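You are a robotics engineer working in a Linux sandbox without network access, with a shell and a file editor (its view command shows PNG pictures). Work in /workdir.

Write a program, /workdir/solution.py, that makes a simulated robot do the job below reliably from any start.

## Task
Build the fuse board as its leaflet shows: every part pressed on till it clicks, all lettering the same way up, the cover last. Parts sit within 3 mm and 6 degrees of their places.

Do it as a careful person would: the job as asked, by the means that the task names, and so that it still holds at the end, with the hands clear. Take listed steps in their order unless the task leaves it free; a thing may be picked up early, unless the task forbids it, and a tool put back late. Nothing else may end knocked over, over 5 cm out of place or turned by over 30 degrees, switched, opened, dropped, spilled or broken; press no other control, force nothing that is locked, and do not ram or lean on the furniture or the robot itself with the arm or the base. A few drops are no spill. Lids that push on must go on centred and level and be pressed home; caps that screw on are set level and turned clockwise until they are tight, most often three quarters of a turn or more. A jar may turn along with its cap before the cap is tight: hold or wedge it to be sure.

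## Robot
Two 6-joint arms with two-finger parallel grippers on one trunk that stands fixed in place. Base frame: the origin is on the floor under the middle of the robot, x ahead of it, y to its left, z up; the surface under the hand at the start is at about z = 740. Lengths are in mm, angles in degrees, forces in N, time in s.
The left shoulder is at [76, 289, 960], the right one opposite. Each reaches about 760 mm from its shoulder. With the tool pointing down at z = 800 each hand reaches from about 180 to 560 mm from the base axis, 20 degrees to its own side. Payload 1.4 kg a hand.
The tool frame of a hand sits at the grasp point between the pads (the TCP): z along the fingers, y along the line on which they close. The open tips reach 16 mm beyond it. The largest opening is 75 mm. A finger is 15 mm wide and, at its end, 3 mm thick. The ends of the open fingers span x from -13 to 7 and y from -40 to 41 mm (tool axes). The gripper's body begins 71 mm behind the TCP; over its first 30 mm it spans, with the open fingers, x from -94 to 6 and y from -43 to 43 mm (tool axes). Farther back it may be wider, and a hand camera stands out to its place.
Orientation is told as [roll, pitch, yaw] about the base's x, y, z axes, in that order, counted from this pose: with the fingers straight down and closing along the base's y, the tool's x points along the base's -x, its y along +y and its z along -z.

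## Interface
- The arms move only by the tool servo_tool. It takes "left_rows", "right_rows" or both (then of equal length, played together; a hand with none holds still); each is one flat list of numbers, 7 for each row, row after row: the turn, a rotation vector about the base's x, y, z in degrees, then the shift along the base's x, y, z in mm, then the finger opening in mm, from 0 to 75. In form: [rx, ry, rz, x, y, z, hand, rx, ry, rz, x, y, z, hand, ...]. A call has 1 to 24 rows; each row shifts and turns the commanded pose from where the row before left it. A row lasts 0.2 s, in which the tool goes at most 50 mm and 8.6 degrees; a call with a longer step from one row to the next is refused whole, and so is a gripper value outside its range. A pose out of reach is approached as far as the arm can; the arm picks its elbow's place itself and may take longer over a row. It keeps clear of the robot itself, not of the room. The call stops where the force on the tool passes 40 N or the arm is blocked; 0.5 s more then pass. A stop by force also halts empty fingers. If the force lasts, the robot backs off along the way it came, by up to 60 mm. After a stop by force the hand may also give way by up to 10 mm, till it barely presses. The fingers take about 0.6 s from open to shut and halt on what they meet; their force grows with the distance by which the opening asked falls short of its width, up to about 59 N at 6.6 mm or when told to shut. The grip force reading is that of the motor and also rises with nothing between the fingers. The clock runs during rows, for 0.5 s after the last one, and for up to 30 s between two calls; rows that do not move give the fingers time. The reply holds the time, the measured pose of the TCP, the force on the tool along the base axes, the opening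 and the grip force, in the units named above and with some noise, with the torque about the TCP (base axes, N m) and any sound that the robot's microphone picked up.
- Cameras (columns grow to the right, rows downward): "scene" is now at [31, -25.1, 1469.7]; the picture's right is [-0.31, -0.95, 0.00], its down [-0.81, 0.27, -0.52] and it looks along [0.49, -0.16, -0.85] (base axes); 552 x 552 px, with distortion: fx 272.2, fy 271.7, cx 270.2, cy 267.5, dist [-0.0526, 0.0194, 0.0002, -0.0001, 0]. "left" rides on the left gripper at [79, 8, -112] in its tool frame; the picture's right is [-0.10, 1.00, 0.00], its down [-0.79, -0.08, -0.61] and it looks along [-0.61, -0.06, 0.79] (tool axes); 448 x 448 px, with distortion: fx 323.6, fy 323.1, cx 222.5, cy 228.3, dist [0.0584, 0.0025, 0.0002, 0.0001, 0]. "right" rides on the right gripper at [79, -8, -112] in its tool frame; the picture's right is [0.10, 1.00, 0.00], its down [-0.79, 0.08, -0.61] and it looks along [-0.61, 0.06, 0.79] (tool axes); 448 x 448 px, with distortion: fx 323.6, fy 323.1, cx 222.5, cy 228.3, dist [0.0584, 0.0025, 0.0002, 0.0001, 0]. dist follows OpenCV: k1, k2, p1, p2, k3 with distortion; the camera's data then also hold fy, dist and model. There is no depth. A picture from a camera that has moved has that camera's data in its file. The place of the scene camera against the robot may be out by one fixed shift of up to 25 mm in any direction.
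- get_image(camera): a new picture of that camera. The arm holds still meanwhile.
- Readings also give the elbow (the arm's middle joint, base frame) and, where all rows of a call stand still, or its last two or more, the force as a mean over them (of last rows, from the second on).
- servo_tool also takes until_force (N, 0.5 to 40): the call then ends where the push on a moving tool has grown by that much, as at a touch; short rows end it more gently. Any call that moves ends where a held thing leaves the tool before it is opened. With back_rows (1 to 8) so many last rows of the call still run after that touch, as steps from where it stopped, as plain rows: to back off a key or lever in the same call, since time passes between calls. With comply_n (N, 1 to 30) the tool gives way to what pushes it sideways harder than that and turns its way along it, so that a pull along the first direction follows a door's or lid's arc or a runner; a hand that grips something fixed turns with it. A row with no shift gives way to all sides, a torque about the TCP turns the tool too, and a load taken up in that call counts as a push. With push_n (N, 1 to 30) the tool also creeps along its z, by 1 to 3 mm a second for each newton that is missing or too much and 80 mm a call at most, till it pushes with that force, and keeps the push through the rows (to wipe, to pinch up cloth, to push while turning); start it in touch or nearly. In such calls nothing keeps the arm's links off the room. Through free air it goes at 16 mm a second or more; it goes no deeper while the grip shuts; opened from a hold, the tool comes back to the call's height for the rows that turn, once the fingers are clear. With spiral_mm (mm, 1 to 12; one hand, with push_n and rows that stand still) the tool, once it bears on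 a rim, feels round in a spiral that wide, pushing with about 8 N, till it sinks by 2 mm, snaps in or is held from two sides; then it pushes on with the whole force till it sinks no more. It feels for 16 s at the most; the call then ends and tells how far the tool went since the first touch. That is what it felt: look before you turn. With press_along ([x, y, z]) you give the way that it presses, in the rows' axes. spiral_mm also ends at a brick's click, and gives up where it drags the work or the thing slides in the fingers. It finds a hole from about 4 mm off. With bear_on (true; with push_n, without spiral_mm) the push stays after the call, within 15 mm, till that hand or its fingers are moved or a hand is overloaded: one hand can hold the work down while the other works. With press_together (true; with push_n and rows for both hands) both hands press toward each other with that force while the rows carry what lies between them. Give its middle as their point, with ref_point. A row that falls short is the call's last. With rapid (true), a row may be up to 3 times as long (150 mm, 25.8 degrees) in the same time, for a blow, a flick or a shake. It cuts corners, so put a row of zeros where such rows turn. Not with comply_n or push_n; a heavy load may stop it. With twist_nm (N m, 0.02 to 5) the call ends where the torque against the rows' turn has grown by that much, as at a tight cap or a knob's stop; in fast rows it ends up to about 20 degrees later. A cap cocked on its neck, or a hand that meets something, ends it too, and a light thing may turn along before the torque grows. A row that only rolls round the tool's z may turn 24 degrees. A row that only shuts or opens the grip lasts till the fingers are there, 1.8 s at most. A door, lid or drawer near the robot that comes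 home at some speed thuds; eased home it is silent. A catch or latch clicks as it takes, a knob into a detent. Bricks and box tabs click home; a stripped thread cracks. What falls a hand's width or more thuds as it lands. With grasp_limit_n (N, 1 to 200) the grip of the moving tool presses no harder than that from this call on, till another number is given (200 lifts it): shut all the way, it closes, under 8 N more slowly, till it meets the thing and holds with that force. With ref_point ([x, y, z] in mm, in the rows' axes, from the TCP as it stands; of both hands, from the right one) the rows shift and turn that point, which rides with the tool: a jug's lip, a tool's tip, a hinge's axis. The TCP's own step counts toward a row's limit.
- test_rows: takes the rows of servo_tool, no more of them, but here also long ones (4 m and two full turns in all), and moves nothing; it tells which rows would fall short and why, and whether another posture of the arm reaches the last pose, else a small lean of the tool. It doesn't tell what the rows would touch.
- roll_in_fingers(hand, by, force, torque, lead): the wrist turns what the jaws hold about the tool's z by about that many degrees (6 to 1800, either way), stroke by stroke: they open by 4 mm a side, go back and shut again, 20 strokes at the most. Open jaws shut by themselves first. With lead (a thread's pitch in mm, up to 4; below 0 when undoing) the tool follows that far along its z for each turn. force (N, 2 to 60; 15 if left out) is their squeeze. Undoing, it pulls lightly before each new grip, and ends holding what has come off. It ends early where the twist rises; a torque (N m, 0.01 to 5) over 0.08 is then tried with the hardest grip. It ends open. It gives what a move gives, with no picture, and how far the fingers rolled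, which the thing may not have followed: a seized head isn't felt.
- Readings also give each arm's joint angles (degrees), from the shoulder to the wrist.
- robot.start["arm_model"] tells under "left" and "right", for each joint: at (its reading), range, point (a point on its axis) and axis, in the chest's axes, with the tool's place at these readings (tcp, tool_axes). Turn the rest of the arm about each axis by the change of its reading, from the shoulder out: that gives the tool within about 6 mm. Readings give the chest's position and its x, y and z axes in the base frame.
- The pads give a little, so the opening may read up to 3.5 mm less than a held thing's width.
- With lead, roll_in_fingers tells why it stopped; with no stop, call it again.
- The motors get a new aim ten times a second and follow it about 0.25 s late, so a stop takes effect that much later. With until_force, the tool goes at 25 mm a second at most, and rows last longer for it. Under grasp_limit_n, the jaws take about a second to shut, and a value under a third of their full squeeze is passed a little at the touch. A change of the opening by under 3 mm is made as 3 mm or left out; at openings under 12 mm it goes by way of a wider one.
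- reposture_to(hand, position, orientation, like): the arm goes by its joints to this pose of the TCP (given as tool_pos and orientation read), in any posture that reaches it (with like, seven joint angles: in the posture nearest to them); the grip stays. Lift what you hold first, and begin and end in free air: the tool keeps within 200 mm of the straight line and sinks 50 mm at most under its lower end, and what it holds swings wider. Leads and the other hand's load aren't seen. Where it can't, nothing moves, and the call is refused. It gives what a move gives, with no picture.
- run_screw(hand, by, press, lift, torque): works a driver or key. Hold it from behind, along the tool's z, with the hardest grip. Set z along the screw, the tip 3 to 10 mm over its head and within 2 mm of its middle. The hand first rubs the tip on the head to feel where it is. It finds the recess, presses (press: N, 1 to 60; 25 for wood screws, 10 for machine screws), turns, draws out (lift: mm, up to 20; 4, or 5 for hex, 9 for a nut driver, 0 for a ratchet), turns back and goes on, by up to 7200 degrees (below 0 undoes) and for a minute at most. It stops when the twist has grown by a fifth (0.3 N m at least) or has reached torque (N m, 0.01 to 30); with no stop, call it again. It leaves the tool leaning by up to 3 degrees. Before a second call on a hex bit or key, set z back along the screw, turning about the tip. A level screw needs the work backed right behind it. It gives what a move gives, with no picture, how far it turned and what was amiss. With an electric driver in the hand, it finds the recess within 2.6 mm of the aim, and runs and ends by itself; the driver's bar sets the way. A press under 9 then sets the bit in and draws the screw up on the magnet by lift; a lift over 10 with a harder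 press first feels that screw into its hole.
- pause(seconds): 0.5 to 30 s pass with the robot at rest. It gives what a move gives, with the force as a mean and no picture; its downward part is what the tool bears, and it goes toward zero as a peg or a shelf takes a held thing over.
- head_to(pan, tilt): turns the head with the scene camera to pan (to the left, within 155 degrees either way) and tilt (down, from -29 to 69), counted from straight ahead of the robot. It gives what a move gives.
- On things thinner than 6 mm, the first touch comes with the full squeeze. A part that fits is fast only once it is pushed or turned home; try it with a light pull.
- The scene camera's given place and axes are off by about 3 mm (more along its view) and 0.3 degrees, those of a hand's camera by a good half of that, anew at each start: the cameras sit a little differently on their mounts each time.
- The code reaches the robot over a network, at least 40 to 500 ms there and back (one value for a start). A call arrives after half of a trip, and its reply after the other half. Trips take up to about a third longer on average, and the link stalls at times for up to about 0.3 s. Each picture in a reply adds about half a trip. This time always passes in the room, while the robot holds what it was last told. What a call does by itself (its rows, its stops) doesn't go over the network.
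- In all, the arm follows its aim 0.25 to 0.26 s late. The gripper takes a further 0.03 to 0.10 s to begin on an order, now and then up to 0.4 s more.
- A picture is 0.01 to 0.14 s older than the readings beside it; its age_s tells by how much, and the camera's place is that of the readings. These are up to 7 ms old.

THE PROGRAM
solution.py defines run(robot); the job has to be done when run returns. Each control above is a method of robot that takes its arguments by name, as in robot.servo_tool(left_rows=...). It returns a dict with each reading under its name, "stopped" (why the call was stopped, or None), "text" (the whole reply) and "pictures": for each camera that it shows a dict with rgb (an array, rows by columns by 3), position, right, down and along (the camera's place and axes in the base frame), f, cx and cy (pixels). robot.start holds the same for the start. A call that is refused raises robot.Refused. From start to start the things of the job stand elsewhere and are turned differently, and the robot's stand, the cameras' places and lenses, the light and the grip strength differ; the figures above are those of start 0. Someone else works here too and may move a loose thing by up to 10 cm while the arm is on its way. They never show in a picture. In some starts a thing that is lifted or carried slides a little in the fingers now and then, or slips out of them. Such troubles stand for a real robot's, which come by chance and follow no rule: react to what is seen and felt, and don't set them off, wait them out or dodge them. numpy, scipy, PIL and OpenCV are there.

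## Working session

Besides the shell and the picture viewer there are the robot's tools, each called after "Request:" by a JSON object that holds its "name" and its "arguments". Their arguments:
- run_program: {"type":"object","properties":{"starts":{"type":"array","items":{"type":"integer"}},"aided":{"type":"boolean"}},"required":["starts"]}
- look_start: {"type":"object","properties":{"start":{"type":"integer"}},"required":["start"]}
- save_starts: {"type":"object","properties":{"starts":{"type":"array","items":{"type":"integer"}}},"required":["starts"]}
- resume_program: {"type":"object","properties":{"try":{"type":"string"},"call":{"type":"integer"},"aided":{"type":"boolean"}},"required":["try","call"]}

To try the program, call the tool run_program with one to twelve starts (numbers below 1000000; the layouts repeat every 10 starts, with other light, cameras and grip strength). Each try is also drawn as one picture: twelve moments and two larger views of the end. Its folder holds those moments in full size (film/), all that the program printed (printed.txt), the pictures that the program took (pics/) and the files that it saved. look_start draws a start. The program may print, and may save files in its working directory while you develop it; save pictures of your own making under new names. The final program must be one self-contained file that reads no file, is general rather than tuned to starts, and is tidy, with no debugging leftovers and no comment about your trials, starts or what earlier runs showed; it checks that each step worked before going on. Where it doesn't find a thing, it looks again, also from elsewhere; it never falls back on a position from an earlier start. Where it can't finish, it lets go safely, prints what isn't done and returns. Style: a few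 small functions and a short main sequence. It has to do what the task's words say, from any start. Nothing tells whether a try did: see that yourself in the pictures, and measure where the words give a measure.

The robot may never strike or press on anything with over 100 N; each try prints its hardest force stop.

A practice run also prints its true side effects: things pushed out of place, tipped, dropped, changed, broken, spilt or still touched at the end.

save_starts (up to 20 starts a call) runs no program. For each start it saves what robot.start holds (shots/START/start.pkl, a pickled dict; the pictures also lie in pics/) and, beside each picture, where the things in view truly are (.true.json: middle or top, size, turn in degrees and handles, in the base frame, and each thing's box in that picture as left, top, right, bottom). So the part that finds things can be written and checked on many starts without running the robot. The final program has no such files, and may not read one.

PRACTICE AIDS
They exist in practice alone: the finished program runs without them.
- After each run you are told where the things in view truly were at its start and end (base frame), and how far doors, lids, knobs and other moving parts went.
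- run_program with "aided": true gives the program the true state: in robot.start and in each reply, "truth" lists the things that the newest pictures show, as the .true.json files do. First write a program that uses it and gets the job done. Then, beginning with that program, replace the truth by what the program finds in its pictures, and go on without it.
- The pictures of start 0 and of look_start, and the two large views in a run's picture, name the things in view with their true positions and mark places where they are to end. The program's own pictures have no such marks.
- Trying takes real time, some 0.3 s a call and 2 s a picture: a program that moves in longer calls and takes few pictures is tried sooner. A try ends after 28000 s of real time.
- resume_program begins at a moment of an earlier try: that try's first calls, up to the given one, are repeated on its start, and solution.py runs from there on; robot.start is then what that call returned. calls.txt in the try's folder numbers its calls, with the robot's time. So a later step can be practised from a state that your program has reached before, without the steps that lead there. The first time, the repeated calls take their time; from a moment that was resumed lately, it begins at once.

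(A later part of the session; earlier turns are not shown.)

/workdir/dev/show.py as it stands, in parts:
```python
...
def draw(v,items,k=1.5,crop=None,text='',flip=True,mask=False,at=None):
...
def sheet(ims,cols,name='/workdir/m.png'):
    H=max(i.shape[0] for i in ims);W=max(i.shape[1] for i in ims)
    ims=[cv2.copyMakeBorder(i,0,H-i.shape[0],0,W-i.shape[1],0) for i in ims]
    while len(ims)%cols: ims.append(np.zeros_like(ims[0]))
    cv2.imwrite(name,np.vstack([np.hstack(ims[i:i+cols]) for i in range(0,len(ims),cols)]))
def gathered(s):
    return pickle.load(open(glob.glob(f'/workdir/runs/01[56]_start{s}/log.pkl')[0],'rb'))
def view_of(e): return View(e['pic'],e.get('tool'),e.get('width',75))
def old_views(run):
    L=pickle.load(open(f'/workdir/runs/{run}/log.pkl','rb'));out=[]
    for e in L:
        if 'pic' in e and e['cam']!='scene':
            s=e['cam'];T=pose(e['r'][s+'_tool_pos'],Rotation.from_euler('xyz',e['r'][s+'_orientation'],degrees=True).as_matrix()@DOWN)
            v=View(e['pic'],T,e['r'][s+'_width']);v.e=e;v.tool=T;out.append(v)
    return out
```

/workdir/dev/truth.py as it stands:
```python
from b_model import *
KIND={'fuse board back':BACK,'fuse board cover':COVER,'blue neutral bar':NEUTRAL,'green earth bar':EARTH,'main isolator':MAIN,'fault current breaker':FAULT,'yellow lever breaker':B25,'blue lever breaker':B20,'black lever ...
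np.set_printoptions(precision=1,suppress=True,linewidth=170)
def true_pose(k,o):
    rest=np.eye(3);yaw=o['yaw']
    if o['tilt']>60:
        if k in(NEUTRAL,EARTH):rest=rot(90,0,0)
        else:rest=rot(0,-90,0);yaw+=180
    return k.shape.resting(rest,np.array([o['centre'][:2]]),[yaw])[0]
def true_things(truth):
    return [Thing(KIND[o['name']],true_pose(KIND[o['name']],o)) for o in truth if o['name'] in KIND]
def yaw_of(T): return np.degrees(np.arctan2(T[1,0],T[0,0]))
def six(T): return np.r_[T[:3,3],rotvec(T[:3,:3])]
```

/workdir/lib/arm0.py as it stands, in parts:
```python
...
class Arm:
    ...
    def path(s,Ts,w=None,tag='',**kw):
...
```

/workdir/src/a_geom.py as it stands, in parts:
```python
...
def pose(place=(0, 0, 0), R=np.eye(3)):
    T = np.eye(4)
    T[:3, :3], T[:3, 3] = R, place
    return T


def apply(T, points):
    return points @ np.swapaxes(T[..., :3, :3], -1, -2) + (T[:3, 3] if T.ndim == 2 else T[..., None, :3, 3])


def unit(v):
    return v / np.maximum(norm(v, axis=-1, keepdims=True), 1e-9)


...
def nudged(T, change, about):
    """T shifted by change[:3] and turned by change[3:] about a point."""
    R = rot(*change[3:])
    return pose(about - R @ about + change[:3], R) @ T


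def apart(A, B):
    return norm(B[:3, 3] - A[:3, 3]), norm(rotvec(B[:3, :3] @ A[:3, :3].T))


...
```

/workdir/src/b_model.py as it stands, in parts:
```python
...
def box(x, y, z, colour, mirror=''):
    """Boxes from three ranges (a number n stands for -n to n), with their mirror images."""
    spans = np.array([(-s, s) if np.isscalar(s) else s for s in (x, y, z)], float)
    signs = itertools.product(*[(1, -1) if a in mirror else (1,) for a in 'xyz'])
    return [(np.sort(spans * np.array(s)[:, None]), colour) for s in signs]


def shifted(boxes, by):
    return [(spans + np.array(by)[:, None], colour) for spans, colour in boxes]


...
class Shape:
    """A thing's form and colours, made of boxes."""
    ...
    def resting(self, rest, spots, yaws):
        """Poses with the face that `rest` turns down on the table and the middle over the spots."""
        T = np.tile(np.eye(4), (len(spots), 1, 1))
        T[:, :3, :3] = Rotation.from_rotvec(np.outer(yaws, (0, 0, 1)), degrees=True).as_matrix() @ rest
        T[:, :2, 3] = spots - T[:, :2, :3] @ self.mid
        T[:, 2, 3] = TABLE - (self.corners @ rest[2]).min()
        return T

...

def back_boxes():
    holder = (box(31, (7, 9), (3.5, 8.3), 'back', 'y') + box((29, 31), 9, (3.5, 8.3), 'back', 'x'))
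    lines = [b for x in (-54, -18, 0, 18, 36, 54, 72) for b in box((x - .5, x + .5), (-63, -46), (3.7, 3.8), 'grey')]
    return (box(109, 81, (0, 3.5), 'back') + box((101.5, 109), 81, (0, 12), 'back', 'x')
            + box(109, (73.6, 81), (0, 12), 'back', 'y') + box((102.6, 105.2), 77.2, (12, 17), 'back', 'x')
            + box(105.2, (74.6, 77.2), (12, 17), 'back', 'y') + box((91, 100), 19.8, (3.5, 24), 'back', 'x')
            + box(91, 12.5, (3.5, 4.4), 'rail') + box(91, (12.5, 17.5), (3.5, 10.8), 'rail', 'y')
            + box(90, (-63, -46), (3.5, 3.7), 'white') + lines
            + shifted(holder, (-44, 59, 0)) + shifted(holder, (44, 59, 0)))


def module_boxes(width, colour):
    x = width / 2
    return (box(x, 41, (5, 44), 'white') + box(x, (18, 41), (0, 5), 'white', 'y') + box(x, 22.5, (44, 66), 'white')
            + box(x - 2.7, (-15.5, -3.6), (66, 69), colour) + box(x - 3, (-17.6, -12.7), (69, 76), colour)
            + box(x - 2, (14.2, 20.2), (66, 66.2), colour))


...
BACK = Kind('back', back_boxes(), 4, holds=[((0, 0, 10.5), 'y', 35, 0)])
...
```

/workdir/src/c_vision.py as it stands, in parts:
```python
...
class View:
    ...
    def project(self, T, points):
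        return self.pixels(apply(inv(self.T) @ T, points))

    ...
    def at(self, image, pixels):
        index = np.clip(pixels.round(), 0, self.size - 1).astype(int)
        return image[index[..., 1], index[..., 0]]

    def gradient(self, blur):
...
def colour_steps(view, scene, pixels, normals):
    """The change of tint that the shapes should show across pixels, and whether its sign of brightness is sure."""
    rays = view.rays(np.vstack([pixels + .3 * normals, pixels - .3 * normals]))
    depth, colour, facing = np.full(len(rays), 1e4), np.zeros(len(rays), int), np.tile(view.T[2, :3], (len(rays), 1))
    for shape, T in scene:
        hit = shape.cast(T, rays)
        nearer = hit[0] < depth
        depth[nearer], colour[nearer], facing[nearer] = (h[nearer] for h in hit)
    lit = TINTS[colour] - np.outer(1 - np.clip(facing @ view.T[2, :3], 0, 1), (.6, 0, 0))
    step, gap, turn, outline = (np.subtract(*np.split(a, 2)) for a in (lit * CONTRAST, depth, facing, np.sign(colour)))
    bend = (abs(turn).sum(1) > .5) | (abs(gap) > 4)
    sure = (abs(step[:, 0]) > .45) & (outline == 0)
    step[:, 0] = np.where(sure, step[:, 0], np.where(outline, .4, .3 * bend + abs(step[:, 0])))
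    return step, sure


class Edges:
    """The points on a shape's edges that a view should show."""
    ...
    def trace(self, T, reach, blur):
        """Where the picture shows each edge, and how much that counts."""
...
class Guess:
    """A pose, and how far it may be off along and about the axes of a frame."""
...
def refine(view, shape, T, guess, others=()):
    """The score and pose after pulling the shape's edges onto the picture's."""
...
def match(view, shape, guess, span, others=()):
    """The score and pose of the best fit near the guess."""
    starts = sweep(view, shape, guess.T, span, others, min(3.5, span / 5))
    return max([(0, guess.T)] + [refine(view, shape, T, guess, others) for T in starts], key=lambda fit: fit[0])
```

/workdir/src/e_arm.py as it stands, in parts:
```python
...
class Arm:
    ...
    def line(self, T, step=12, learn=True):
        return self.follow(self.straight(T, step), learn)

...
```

View /workdir/m.png

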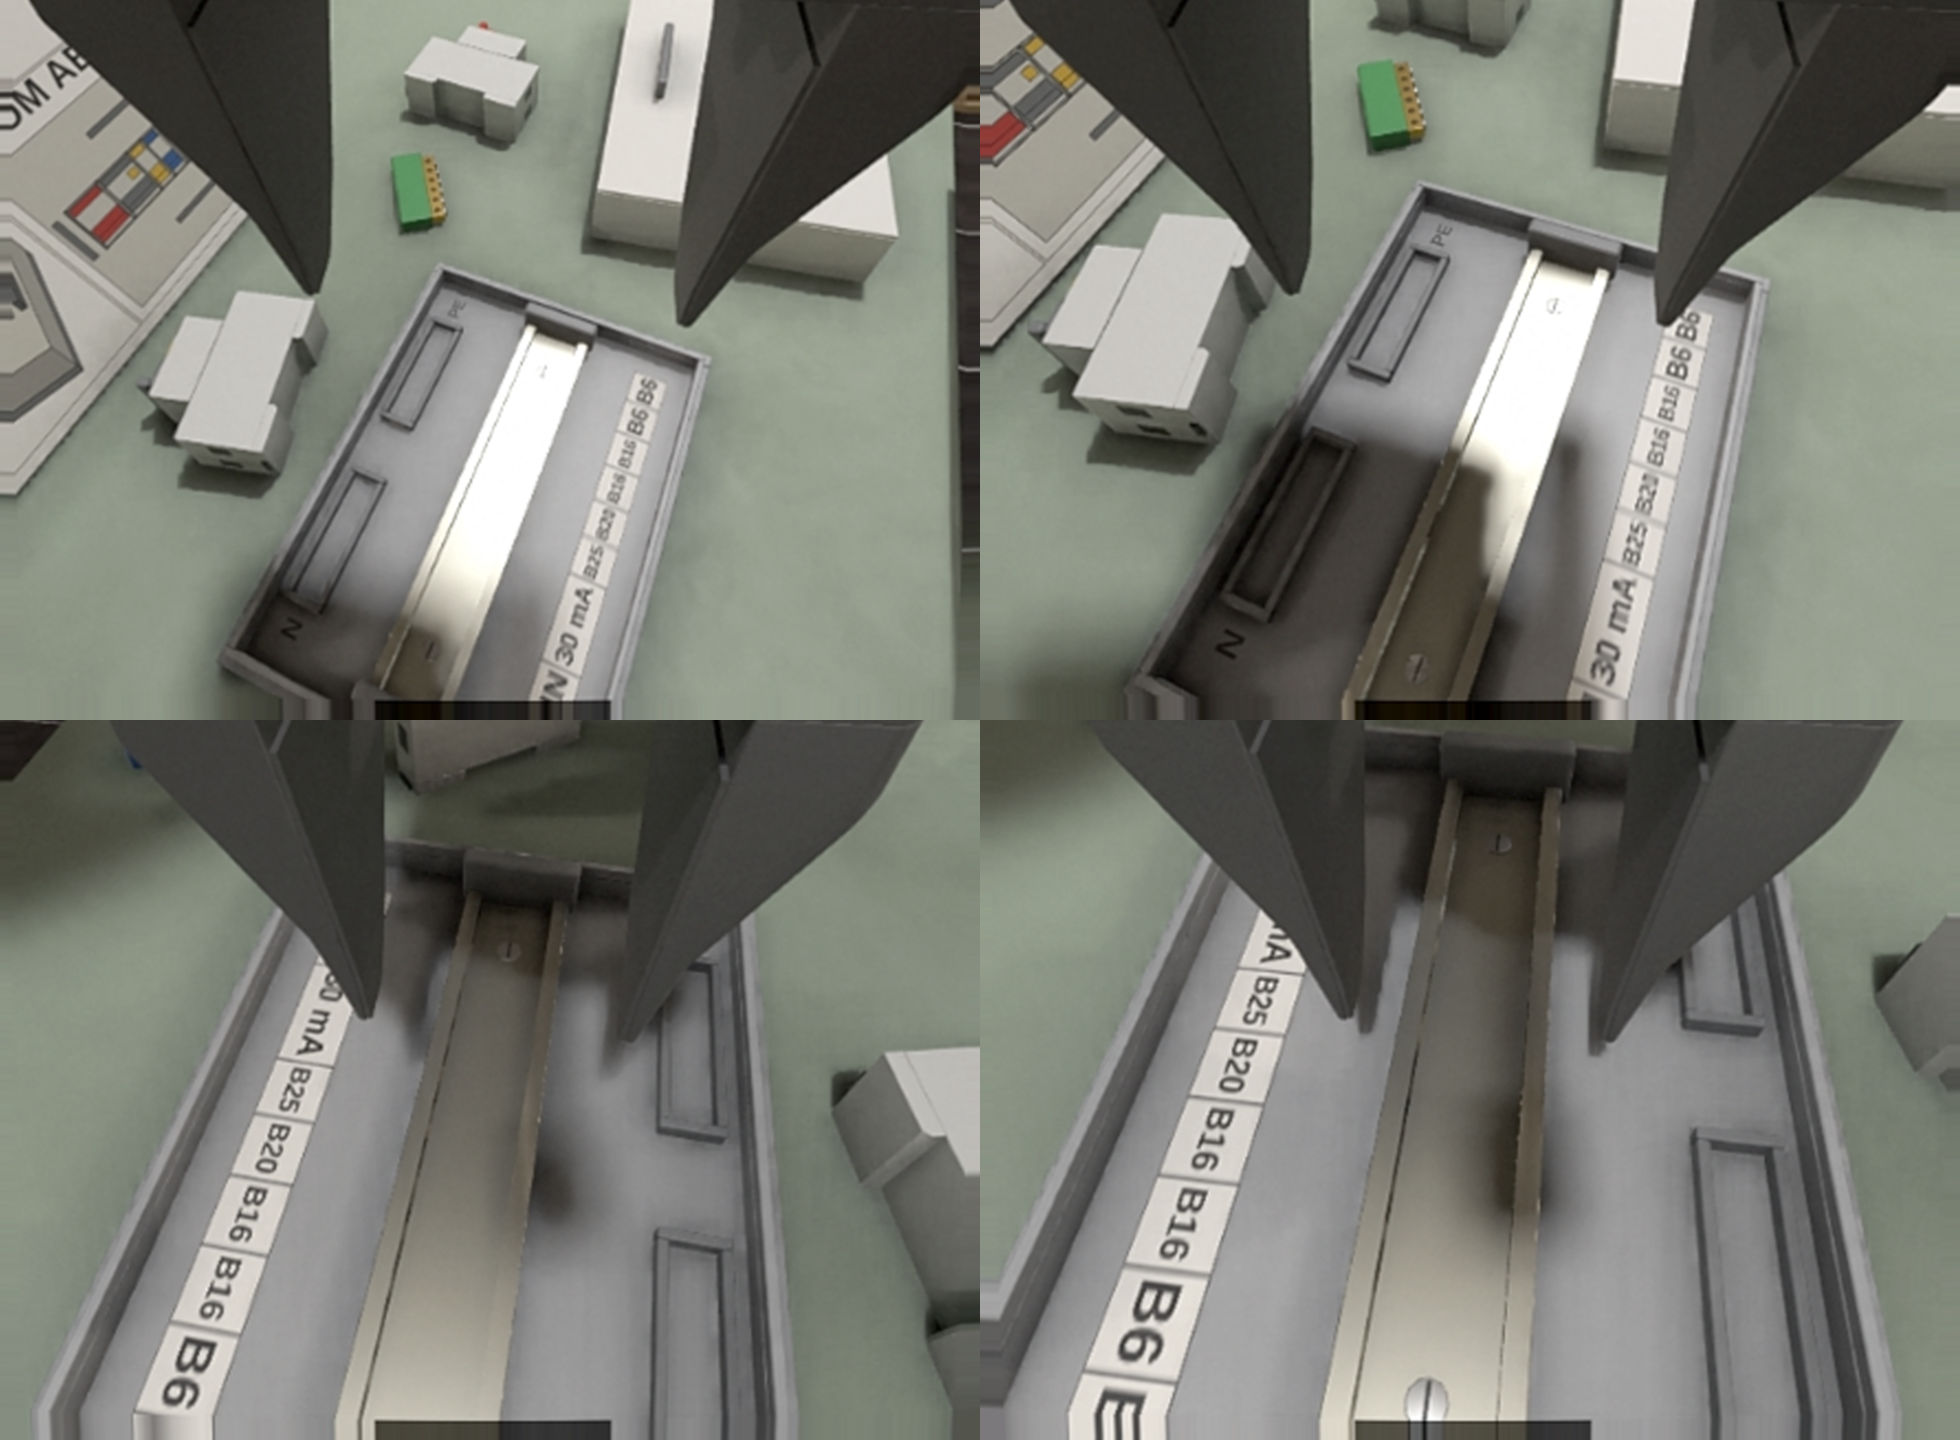

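```bash
cd /workdir; cat > dev/calib.py <<'E'
from show import *
def sides(sh,P):
    """for points on edges: box index and side sign per axis"""
    lo=abs(P[:,None]-sh.low)<1e-6;hi=abs(P[:,None]-sh.high)<1e-6
    ins=((P[:,None]>sh.low-1e-6)&(P[:,None]<sh.high+1e-6)).all(2)
    B=(((lo|hi).sum(2)>=2)&ins).argmax(1);i=np.arange(len(P))
    return B,hi[i,B].astype(int)-lo[i,B]
def calibrate(make,p,obs,step,fixed=(),rounds=((3,1),(3,1),(2,.7),(2,.7),(2,.7),(1.5,.6),(1.5,.6),(1.5,.6)),psig=2.):
    """obs: [view,T,args]"""
    p=dict(p);p0=dict(p);names=[k for k in p if k not in fixed];m=len(names)
    for reach,blur in rounds:
        H=np.eye(m)/psig**2;g=np.array([p[k]-p0[k] for k in names])/psig**2;rs=[];cache={}
        for o in obs:
            v,T,args=o[:3]
            if args not in cache:
                sh=Shape(make(p,*args),step);alt=[]
                for k in names:
                    q=dict(p);q[k]+=.01;alt.append(np.array([b[0] for b in make(q,*args)]).transpose(2,0,1))
                cache[args]=sh,alt
            sh,alt=cache[args]
            sc,T=refine(v,sh,T,Guess(T,pose(apply(T,sh.mid)),(20,20,20,8,8,8)));o[1]=T
            E=Edges(v,sh,T,most=2000);goal,w=E.trace(T,reach,blur)
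            res=lambda U,P:((v.project(U,P)-goal)*E.normals).sum(1)
            r=res(T,E.points);c=apply(T,sh.mid)
            Jp=np.column_stack([(res(nudged(T,e*.01,c),E.points)-r)/.01 for e in np.eye(6)])
            B,S=sides(sh,E.points)
            Jq=np.array([(res(T,E.points+np.where(S>0,(hi-sh.high)[B],np.where(S<0,(lo-sh.low)[B],0)))-r)/.01 for lo,hi in alt]).T
            W=w/(1+(r/(.4*reach))**2)**2
            A=Jp.T@(Jp*W[:,None])+np.eye(6)*.01;Bm=Jp.T@(Jq*W[:,None])
            H+=Jq.T@(Jq*W[:,None])-Bm.T@np.linalg.solve(A,Bm);g+=Jq.T@(W*r)-Bm.T@np.linalg.solve(A,Jp.T@(W*r))
            rs.append((sc,np.sqrt((W*r*r).sum()/W.sum())))
        d=-np.linalg.solve(H,g)
        for k,x in zip(names,d):p[k]+=1.3*x
    print('score, rms',np.mean(rs,0).round(3).tolist(),'last step %.2f'%np.abs(d).max())
    print({k:round(float(x),2) for k,x in p.items()});print(dict(zip(names,np.sqrt(np.diag(np.linalg.inv(H))).round(2).tolist())))
    return p
def section(obs,axis,spans,ur,zr,res=.1,mirror=True):
    """edge rays in the plane across `axis` (0: along x), averaged over spans along it"""
    u=np.arange(*ur,res);z=np.arange(*zr,res)[::-1];U,Z=np.meshgrid(u,z);acc=np.zeros(U.shape);n=np.zeros(U.shape)+2
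    for o in obs:
        v,T=o[:2];gx,gy=v.gradient(.6)
        for sgn in ((1,-1) if mirror else (1,)):
          for a0,a1 in spans:
            tot=np.zeros(U.shape+(3,));cnt=np.zeros(U.shape)
            for a in np.linspace(a0,a1,8):
                P=np.stack([np.full(U.shape,a),sgn*U,Z] if axis==0 else [sgn*U,np.full(U.shape,a),Z],-1)
                uv=v.project(T,P.reshape(-1,3)).reshape(U.shape+(2,));c=P[len(z)//2,len(u)//2]
                d=unit(v.project(T,c+np.eye(3)[axis])-v.project(T,c));ok=v.at(v.free,uv)
                f=lambda g:cv2.remap(g,np.float32(uv),None,cv2.INTER_CUBIC)
                tot+=(f(gx)*-d[1]+f(gy)*d[0])*ok[...,None];cnt+=ok
            if cnt.mean()<5:continue
            m=norm(tot,axis=-1)/np.maximum(cnt,1)
            e=apply(inv(T),v.T[:3,3]);way=unit(np.array([sgn*e[1-axis]-u.mean(),e[2]-z.mean()]));nx,ny=way[1]*2,way[0]*2
            X,Y=np.meshgrid(np.arange(len(u),dtype=np.float32),np.arange(len(z),dtype=np.float32))
            sft=lambda k:cv2.remap(np.float32(m),np.float32(X+k*nx),np.float32(Y+k*ny),cv2.INTER_LINEAR,borderMode=cv2.BORDER_REPLICATE)
            acc+=((m>=sft(1))&(m>=sft(-1)))*np.clip(m/.05,0,1)*(cnt>4);n+=cnt>4
    im=cv2.cvtColor(np.uint8(255*np.clip(acc/n/(acc/n).max(),0,1)),cv2.COLOR_GRAY2BGR);k=2.5
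    im=cv2.resize(im,None,fx=k,fy=k)
    for x in range(int(np.ceil(ur[0])),int(ur[1])+1):
        X=int((x-ur[0])/res*k);cv2.line(im,(X,im.shape[0]-6),(X,im.shape[0]),(0,255,255),1)
        if x%2==0:cv2.putText(im,str(x),(X-10,im.shape[0]-9),0,.4,(0,255,255),1)
    for y in range(int(np.ceil(zr[0])),int(zr[1])+1):
        Y=int((z[0]-y)/res*k);cv2.line(im,(0,Y),(6,Y),(0,255,255),1)
        if y%2==0:cv2.putText(im,str(y),(8,Y+4),0,.4,(0,255,255),1)
        for x in range(int(np.ceil(ur[0])),int(ur[1])+1):
            if x%2==0 and y%2==0: cv2.circle(im,(int((x-ur[0])/res*k),Y),1,(0,0,255),-1)
    return im
E
cat > t.py <<'E'
import sys;sys.path.insert(0,'dev')
from calib import *
def make(p):
    f=p['f']
    holder=box(p['hl1'],(p['hw0'],p['hw1']),(f,p['hz']),'back','y')+box((p['hl0'],p['hl1']),p['hw1'],(f,p['hz']),'back','x')
    lines=[b for x in (-54,-18,0,18,36,54,72) for b in box((x-p['lw'],x+p['lw']),(p['t0'],p['t1']),(f+.2,f+.3),'grey')]
    return (box(400,400,(0,f),'back')+box((p['s0'],p['s1']),p['sy'],(f,p['sz']),'back','x')+box(p['s0'],p['r0'],(f,p['rz0']),'rail')
      +box(p['s0'],(p['r0'],p['r1']),(f,p['rz']),'rail','y')+box(p['tx'],(p['t0'],p['t1']),(f,f+.2),'white')+lines+shifted(holder,(-p['hx'],p['hy'],0))+shifted(holder,(p['hx'],p['hy'],0)))
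p=dict(f=3.5,hl0=29,hl1=31,hw0=7,hw1=9,hz=8.3,hx=44,hy=59,lw=.5,t0=-63,t1=-46,tx=90,s0=91,s1=100,sy=19.8,sz=24,r0=12.5,r1=17.5,rz0=4.4,rz=10.8)
sh=Shape(make(p),3);sh.mid=np.zeros(3)
obs=[];B=BACK.shape.resting(np.eye(3),np.array([[369,-137.]]),[-93])[0]
for v in [v for v in old_views('005_start4') if v.e['tag']=='back']+[v for v in old_views('014_start4')[:2]]:
    obs.append([v,B,()])
for s in range(20,30):
    obs+=[[view_of(e),e['T'],()] for e in gathered(s)[1:] if e['kind']=='back']
for o in obs:
    g=Guess(nudged(o[1],np.r_[0,0,0,0,0,-3],o[1][:3,3]),o[1],(20,20,8,3,3,6));sc,o[1]=match(o[0],sh,g,40);o.append(sc)
print([round(o[3],2) for o in obs])
sheet([draw(o[0],[(sh,o[1])],.9,(400,300),'%d %.2f'%(i,o[3]),at=(224,162)) for i,o in enumerate(obs)],5)
pickle.dump((obs,p),open('dev/obs.pkl','wb'))
E
python3 t.py
```

```text
[np.float64(0.49), np.float64(0.56), np.float64(0.63), np.float64(0.67), np.float64(0.59), np.float64(0.68), np.float64(0.49), np.float64(0.54), np.float64(0.55), np.float64(0.55), np.float64(0.67), np.float64(0.77), np.float64(0.51), np.float64(0.69), np.float64(0.52), np.float64(0.39), np.float64(0.59), np.float64(0.63), np.float64(0.35), np.float64(0.44), np.float64(0.5), np.float64(0.29), np.float64(0.43), np.float64(0.36), np.float64(0.34)]
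```

View /workdir/m.png

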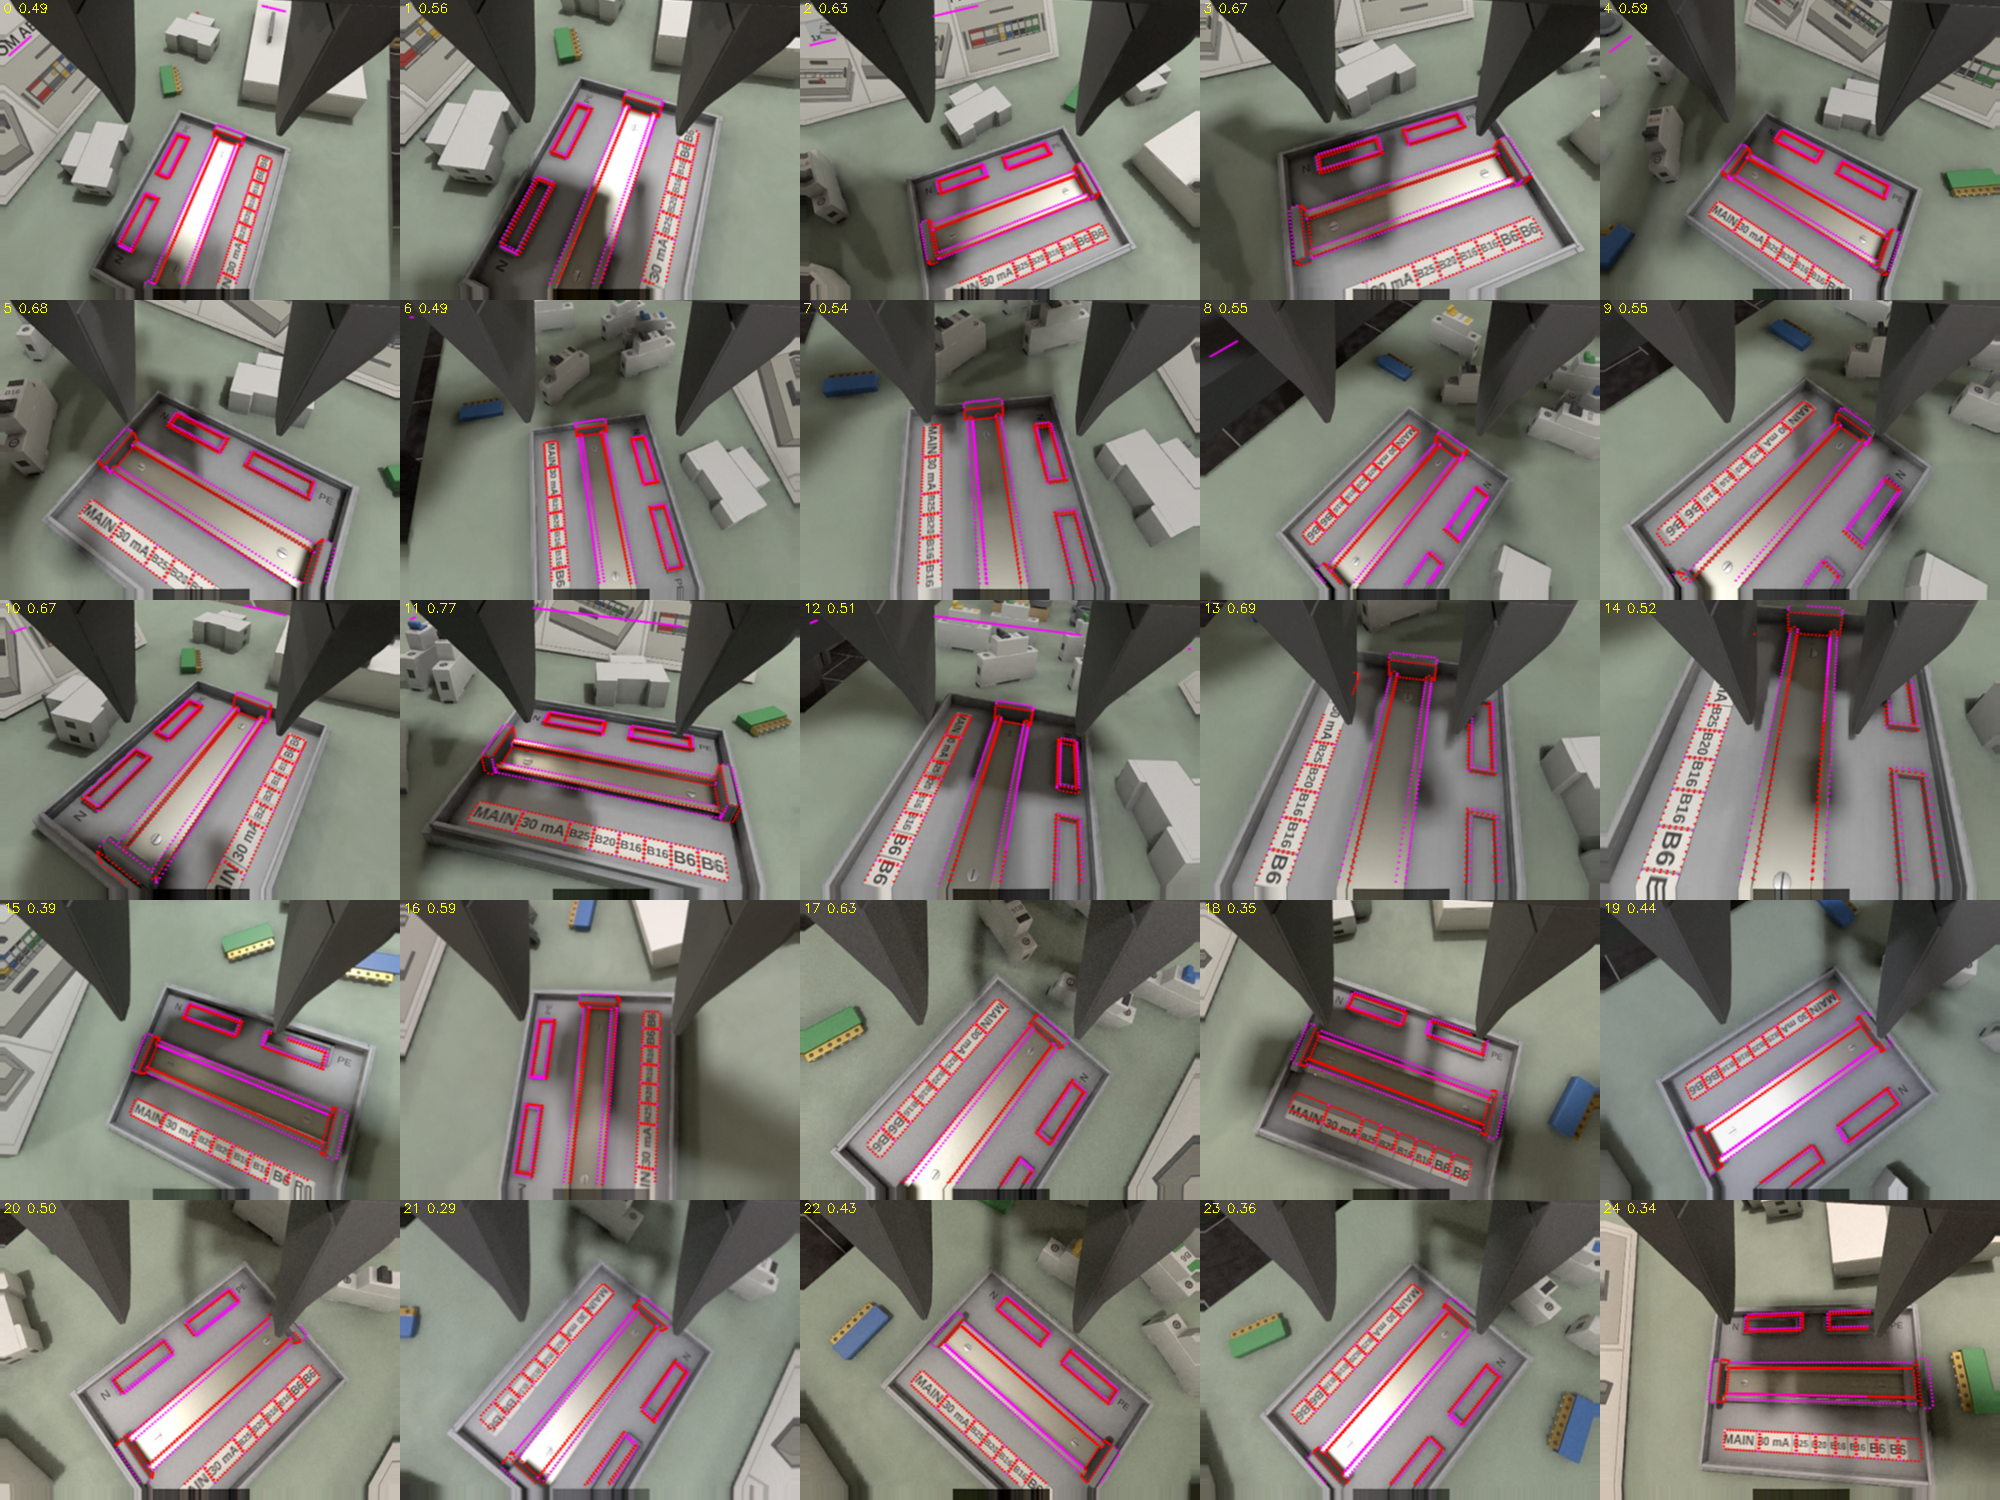

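```bash
cd /workdir; sed -i 's/pixels + .3 \* normals, pixels - .3 \* normals/pixels + .9 * normals, pixels - .9 * normals/' src/c_vision.py; python3 - <<'E'
s=open('t.py').read()
s=s[:s.index('p=dict(')].replace('box(400,400','box(130,100')+'''
obs,p=pickle.load(open('dev/obs.pkl','rb'));obs=obs[:15]
p=calibrate(make,p,obs,3,fixed=('f','sz','tx'))
ims=[section(obs,0,[(-80,-40),(-20,20),(40,80)],(66,86),(-2,22)),section(obs,1,[(-65,-30),(30,65)],(94,114),(-2,22)),section(obs,1,[(-10,10)],(86,106),(2,26)),
 section(obs,0,[(-60,-20),(20,60)],(5,25),(-2,22)),section(obs,0,[(-65,-25),(25,65)],(48,70),(-2,22),mirror=False),section(obs,1,[(55,63)],(66,86),(-2,22))]
sheet(ims,3)
pickle.dump((obs,p),open('dev/obs2.pkl','wb'))
'''
open('t.py','w').write(s)
E
python3 t.py
```

```text
score, rms [0.58, 0.257] last step 0.11
{'f': 3.5, 'hl0': 29.95, 'hl1': 30.08, 'hw0': 7.85, 'hw1': 8.11, 'hz': 8.71, 'hx': 43.9, 'hy': 58.61, 'lw': 0.71, 't0': -62.81, 't1': -45.8, 'tx': 90.0, 's0': 90.95, 's1': 100.17, 'sy': 19.49, 'sz': 24.0, 'r0': 12.58, 'r1': 17.5, 'rz0': 3.72, 'rz': 10.22}
{'hl0': 0.11, 'hl1': 0.1, 'hw0': 0.04, 'hw1': 0.04, 'hz': 0.1, 'hx': 0.1, 'hy': 0.09, 'lw': 0.04, 't0': 0.08, 't1': 0.06, 's0': 0.11, 's1': 0.2, 'sy': 0.13, 'r0': 0.03, 'r1': 0.04, 'rz0': 0.11, 'rz': 0.1}
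```

View /workdir/m.png

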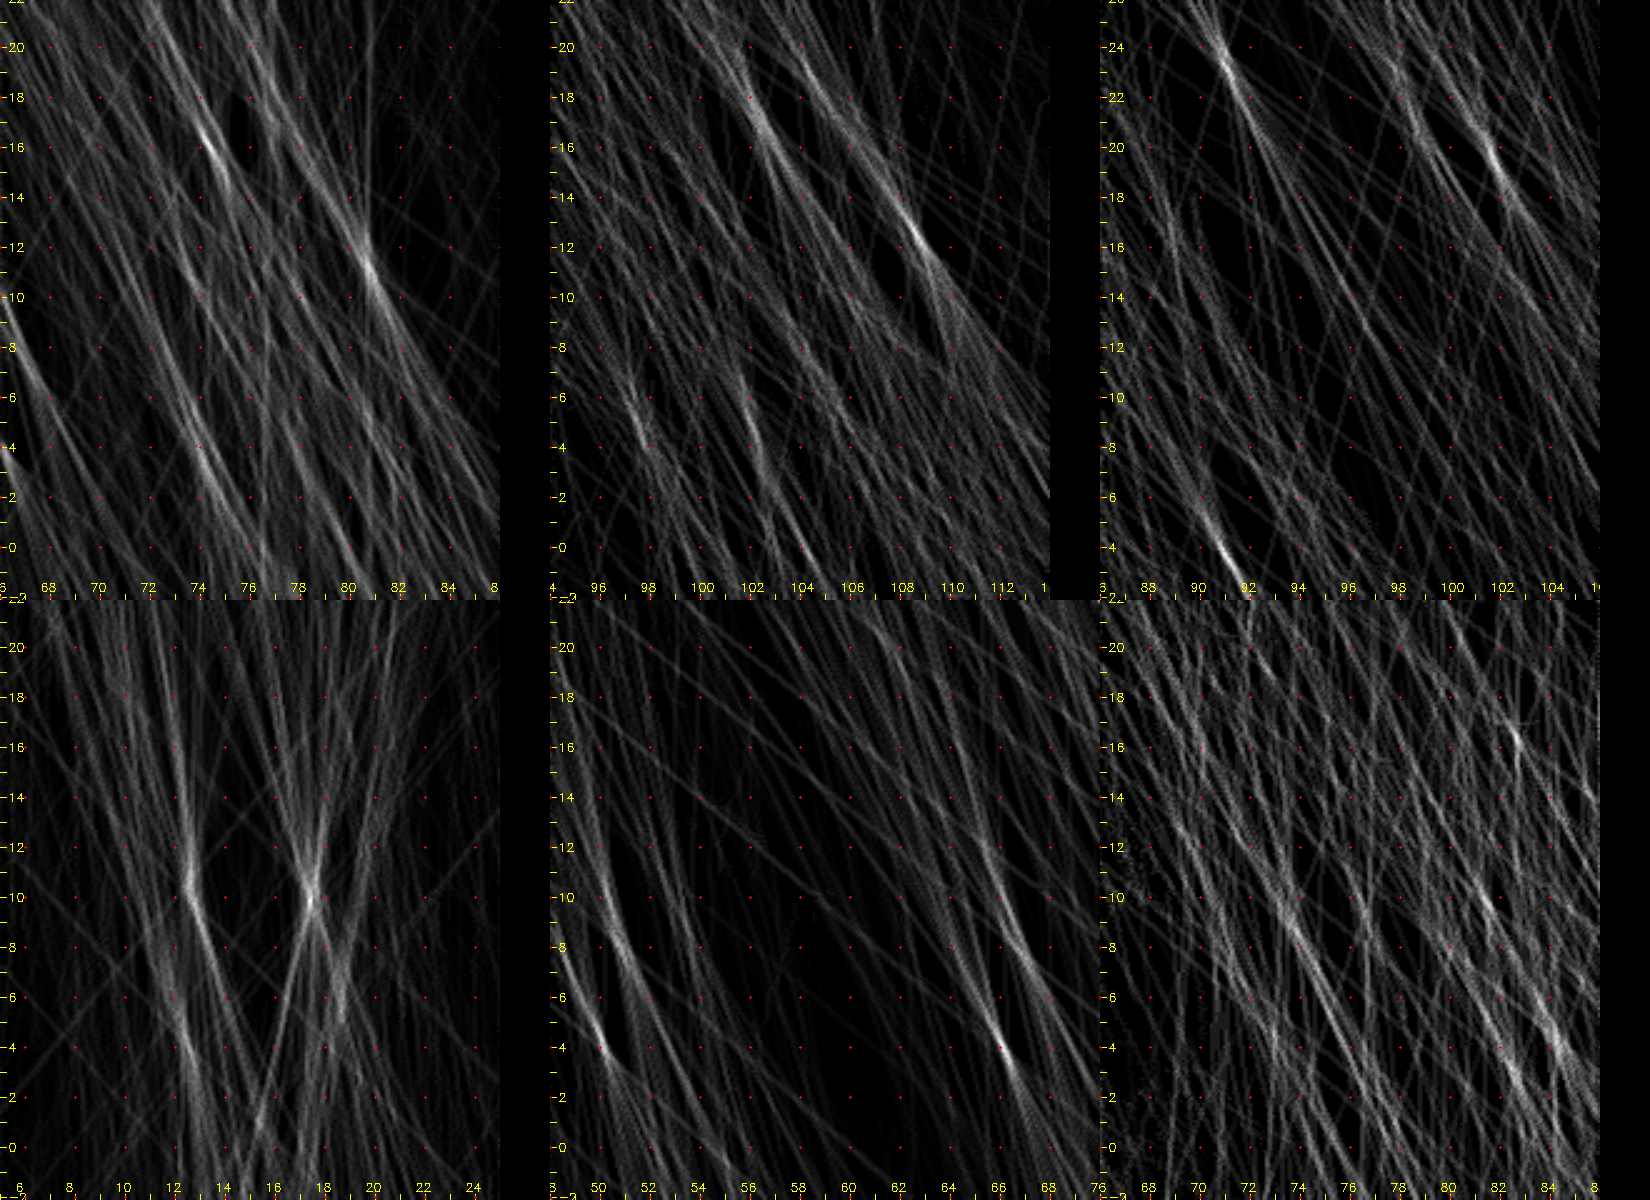

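```bash
cd /workdir; python3 - <<'E'
s=open('src/b_model.py').read()
a=s.index('def back_boxes');b=s.index('def module_boxes')
s=s[:a]+'''def back_boxes():
    holder = box(31, (7, 9), (4, 8.9), 'back', 'y') + box((29, 31), 9, (4, 8.9), 'back', 'x')
    lines = [b for x in (-54, -18, 0, 18, 36, 54, 72) for b in box((x - .5, x + .5), (-62.8, -45.8), (4.1, 4.2), 'grey')]
    return (box(109, 81, (0, 4), 'back') + box((104, 109), 81, (0, 12), 'back', 'x') + box(109, (76, 81), (0, 12), 'back', 'y')
            + box((102.3, 105), 77, (4, 17.3), 'back', 'x') + box(105, (74.3, 77), (4, 17.3), 'back', 'y')
            + box((91, 100), 19.6, (4, 24), 'back', 'x') + box(91, 12.6, (4, 4.6), 'rail')
            + box(91, (12.6, 17.5), (4, 10.8), 'rail', 'y') + box(90, (-62.8, -45.8), (4, 4.1), 'white') + lines
            + shifted(holder, (-44, 59.2, 0)) + shifted(holder, (44, 59.2, 0)))


'''+s[b:]
open('src/b_model.py','w').write(s)
E
cat > dev/tback.py <<'E'
from calib import *
import c_vision
obs,_=pickle.load(open('/workdir/dev/obs.pkl','rb'))
rng=np.random.default_rng(0);sh=BACK.shape;res=[];ims=[];t0=time.time()
for i,o in enumerate(obs):
    v,T=o[:2];F=[]
    for n in range(4):
        U=nudged(T,rng.normal(0,(4,4,5,1.5,1.5,2)),T[:3,3])
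        F.append(match(v,sh,Guess(U,U,(20,20,8,3,3,6)),20))
    sc,B=max(F,key=lambda f:f[0]);d=np.array([apart(B,f[1]) for f in F])
    res.append((sc,((d[:,0]>1)|(d[:,1]>.7)).sum()));o[1]=B
    ims.append((sc,draw(v,[(sh,B)],1.4,(620,440),'%d %.2f'%(i,sc),at=(224,157))))
print([(round(float(a),2),int(b)) for a,b in res]);print(np.mean(res,0).round(3).tolist(),(time.time()-t0)/100)
ims.sort(key=lambda o:o[0]);sheet([i for _,i in ims[:6]],3)
pickle.dump(obs,open('/workdir/dev/obs3.pkl','wb'))
E
python3 dev/tback.py
```

```text
[(0.65, 3), (0.62, 1), (0.71, 3), (0.67, 2), (0.67, 2), (0.71, 1), (0.66, 0), (0.65, 1), (0.67, 2), (0.64, 3), (0.74, 3), (0.72, 3), (0.65, 2), (0.73, 1), (0.77, 3), (0.65, 3), (0.62, 3), (0.71, 1), (0.61, 2), (0.62, 0), (0.67, 3), (0.63, 3), (0.6, 1), (0.61, 3), (0.6, 3)]
[0.664, 2.08] 0.35449431896209715
```

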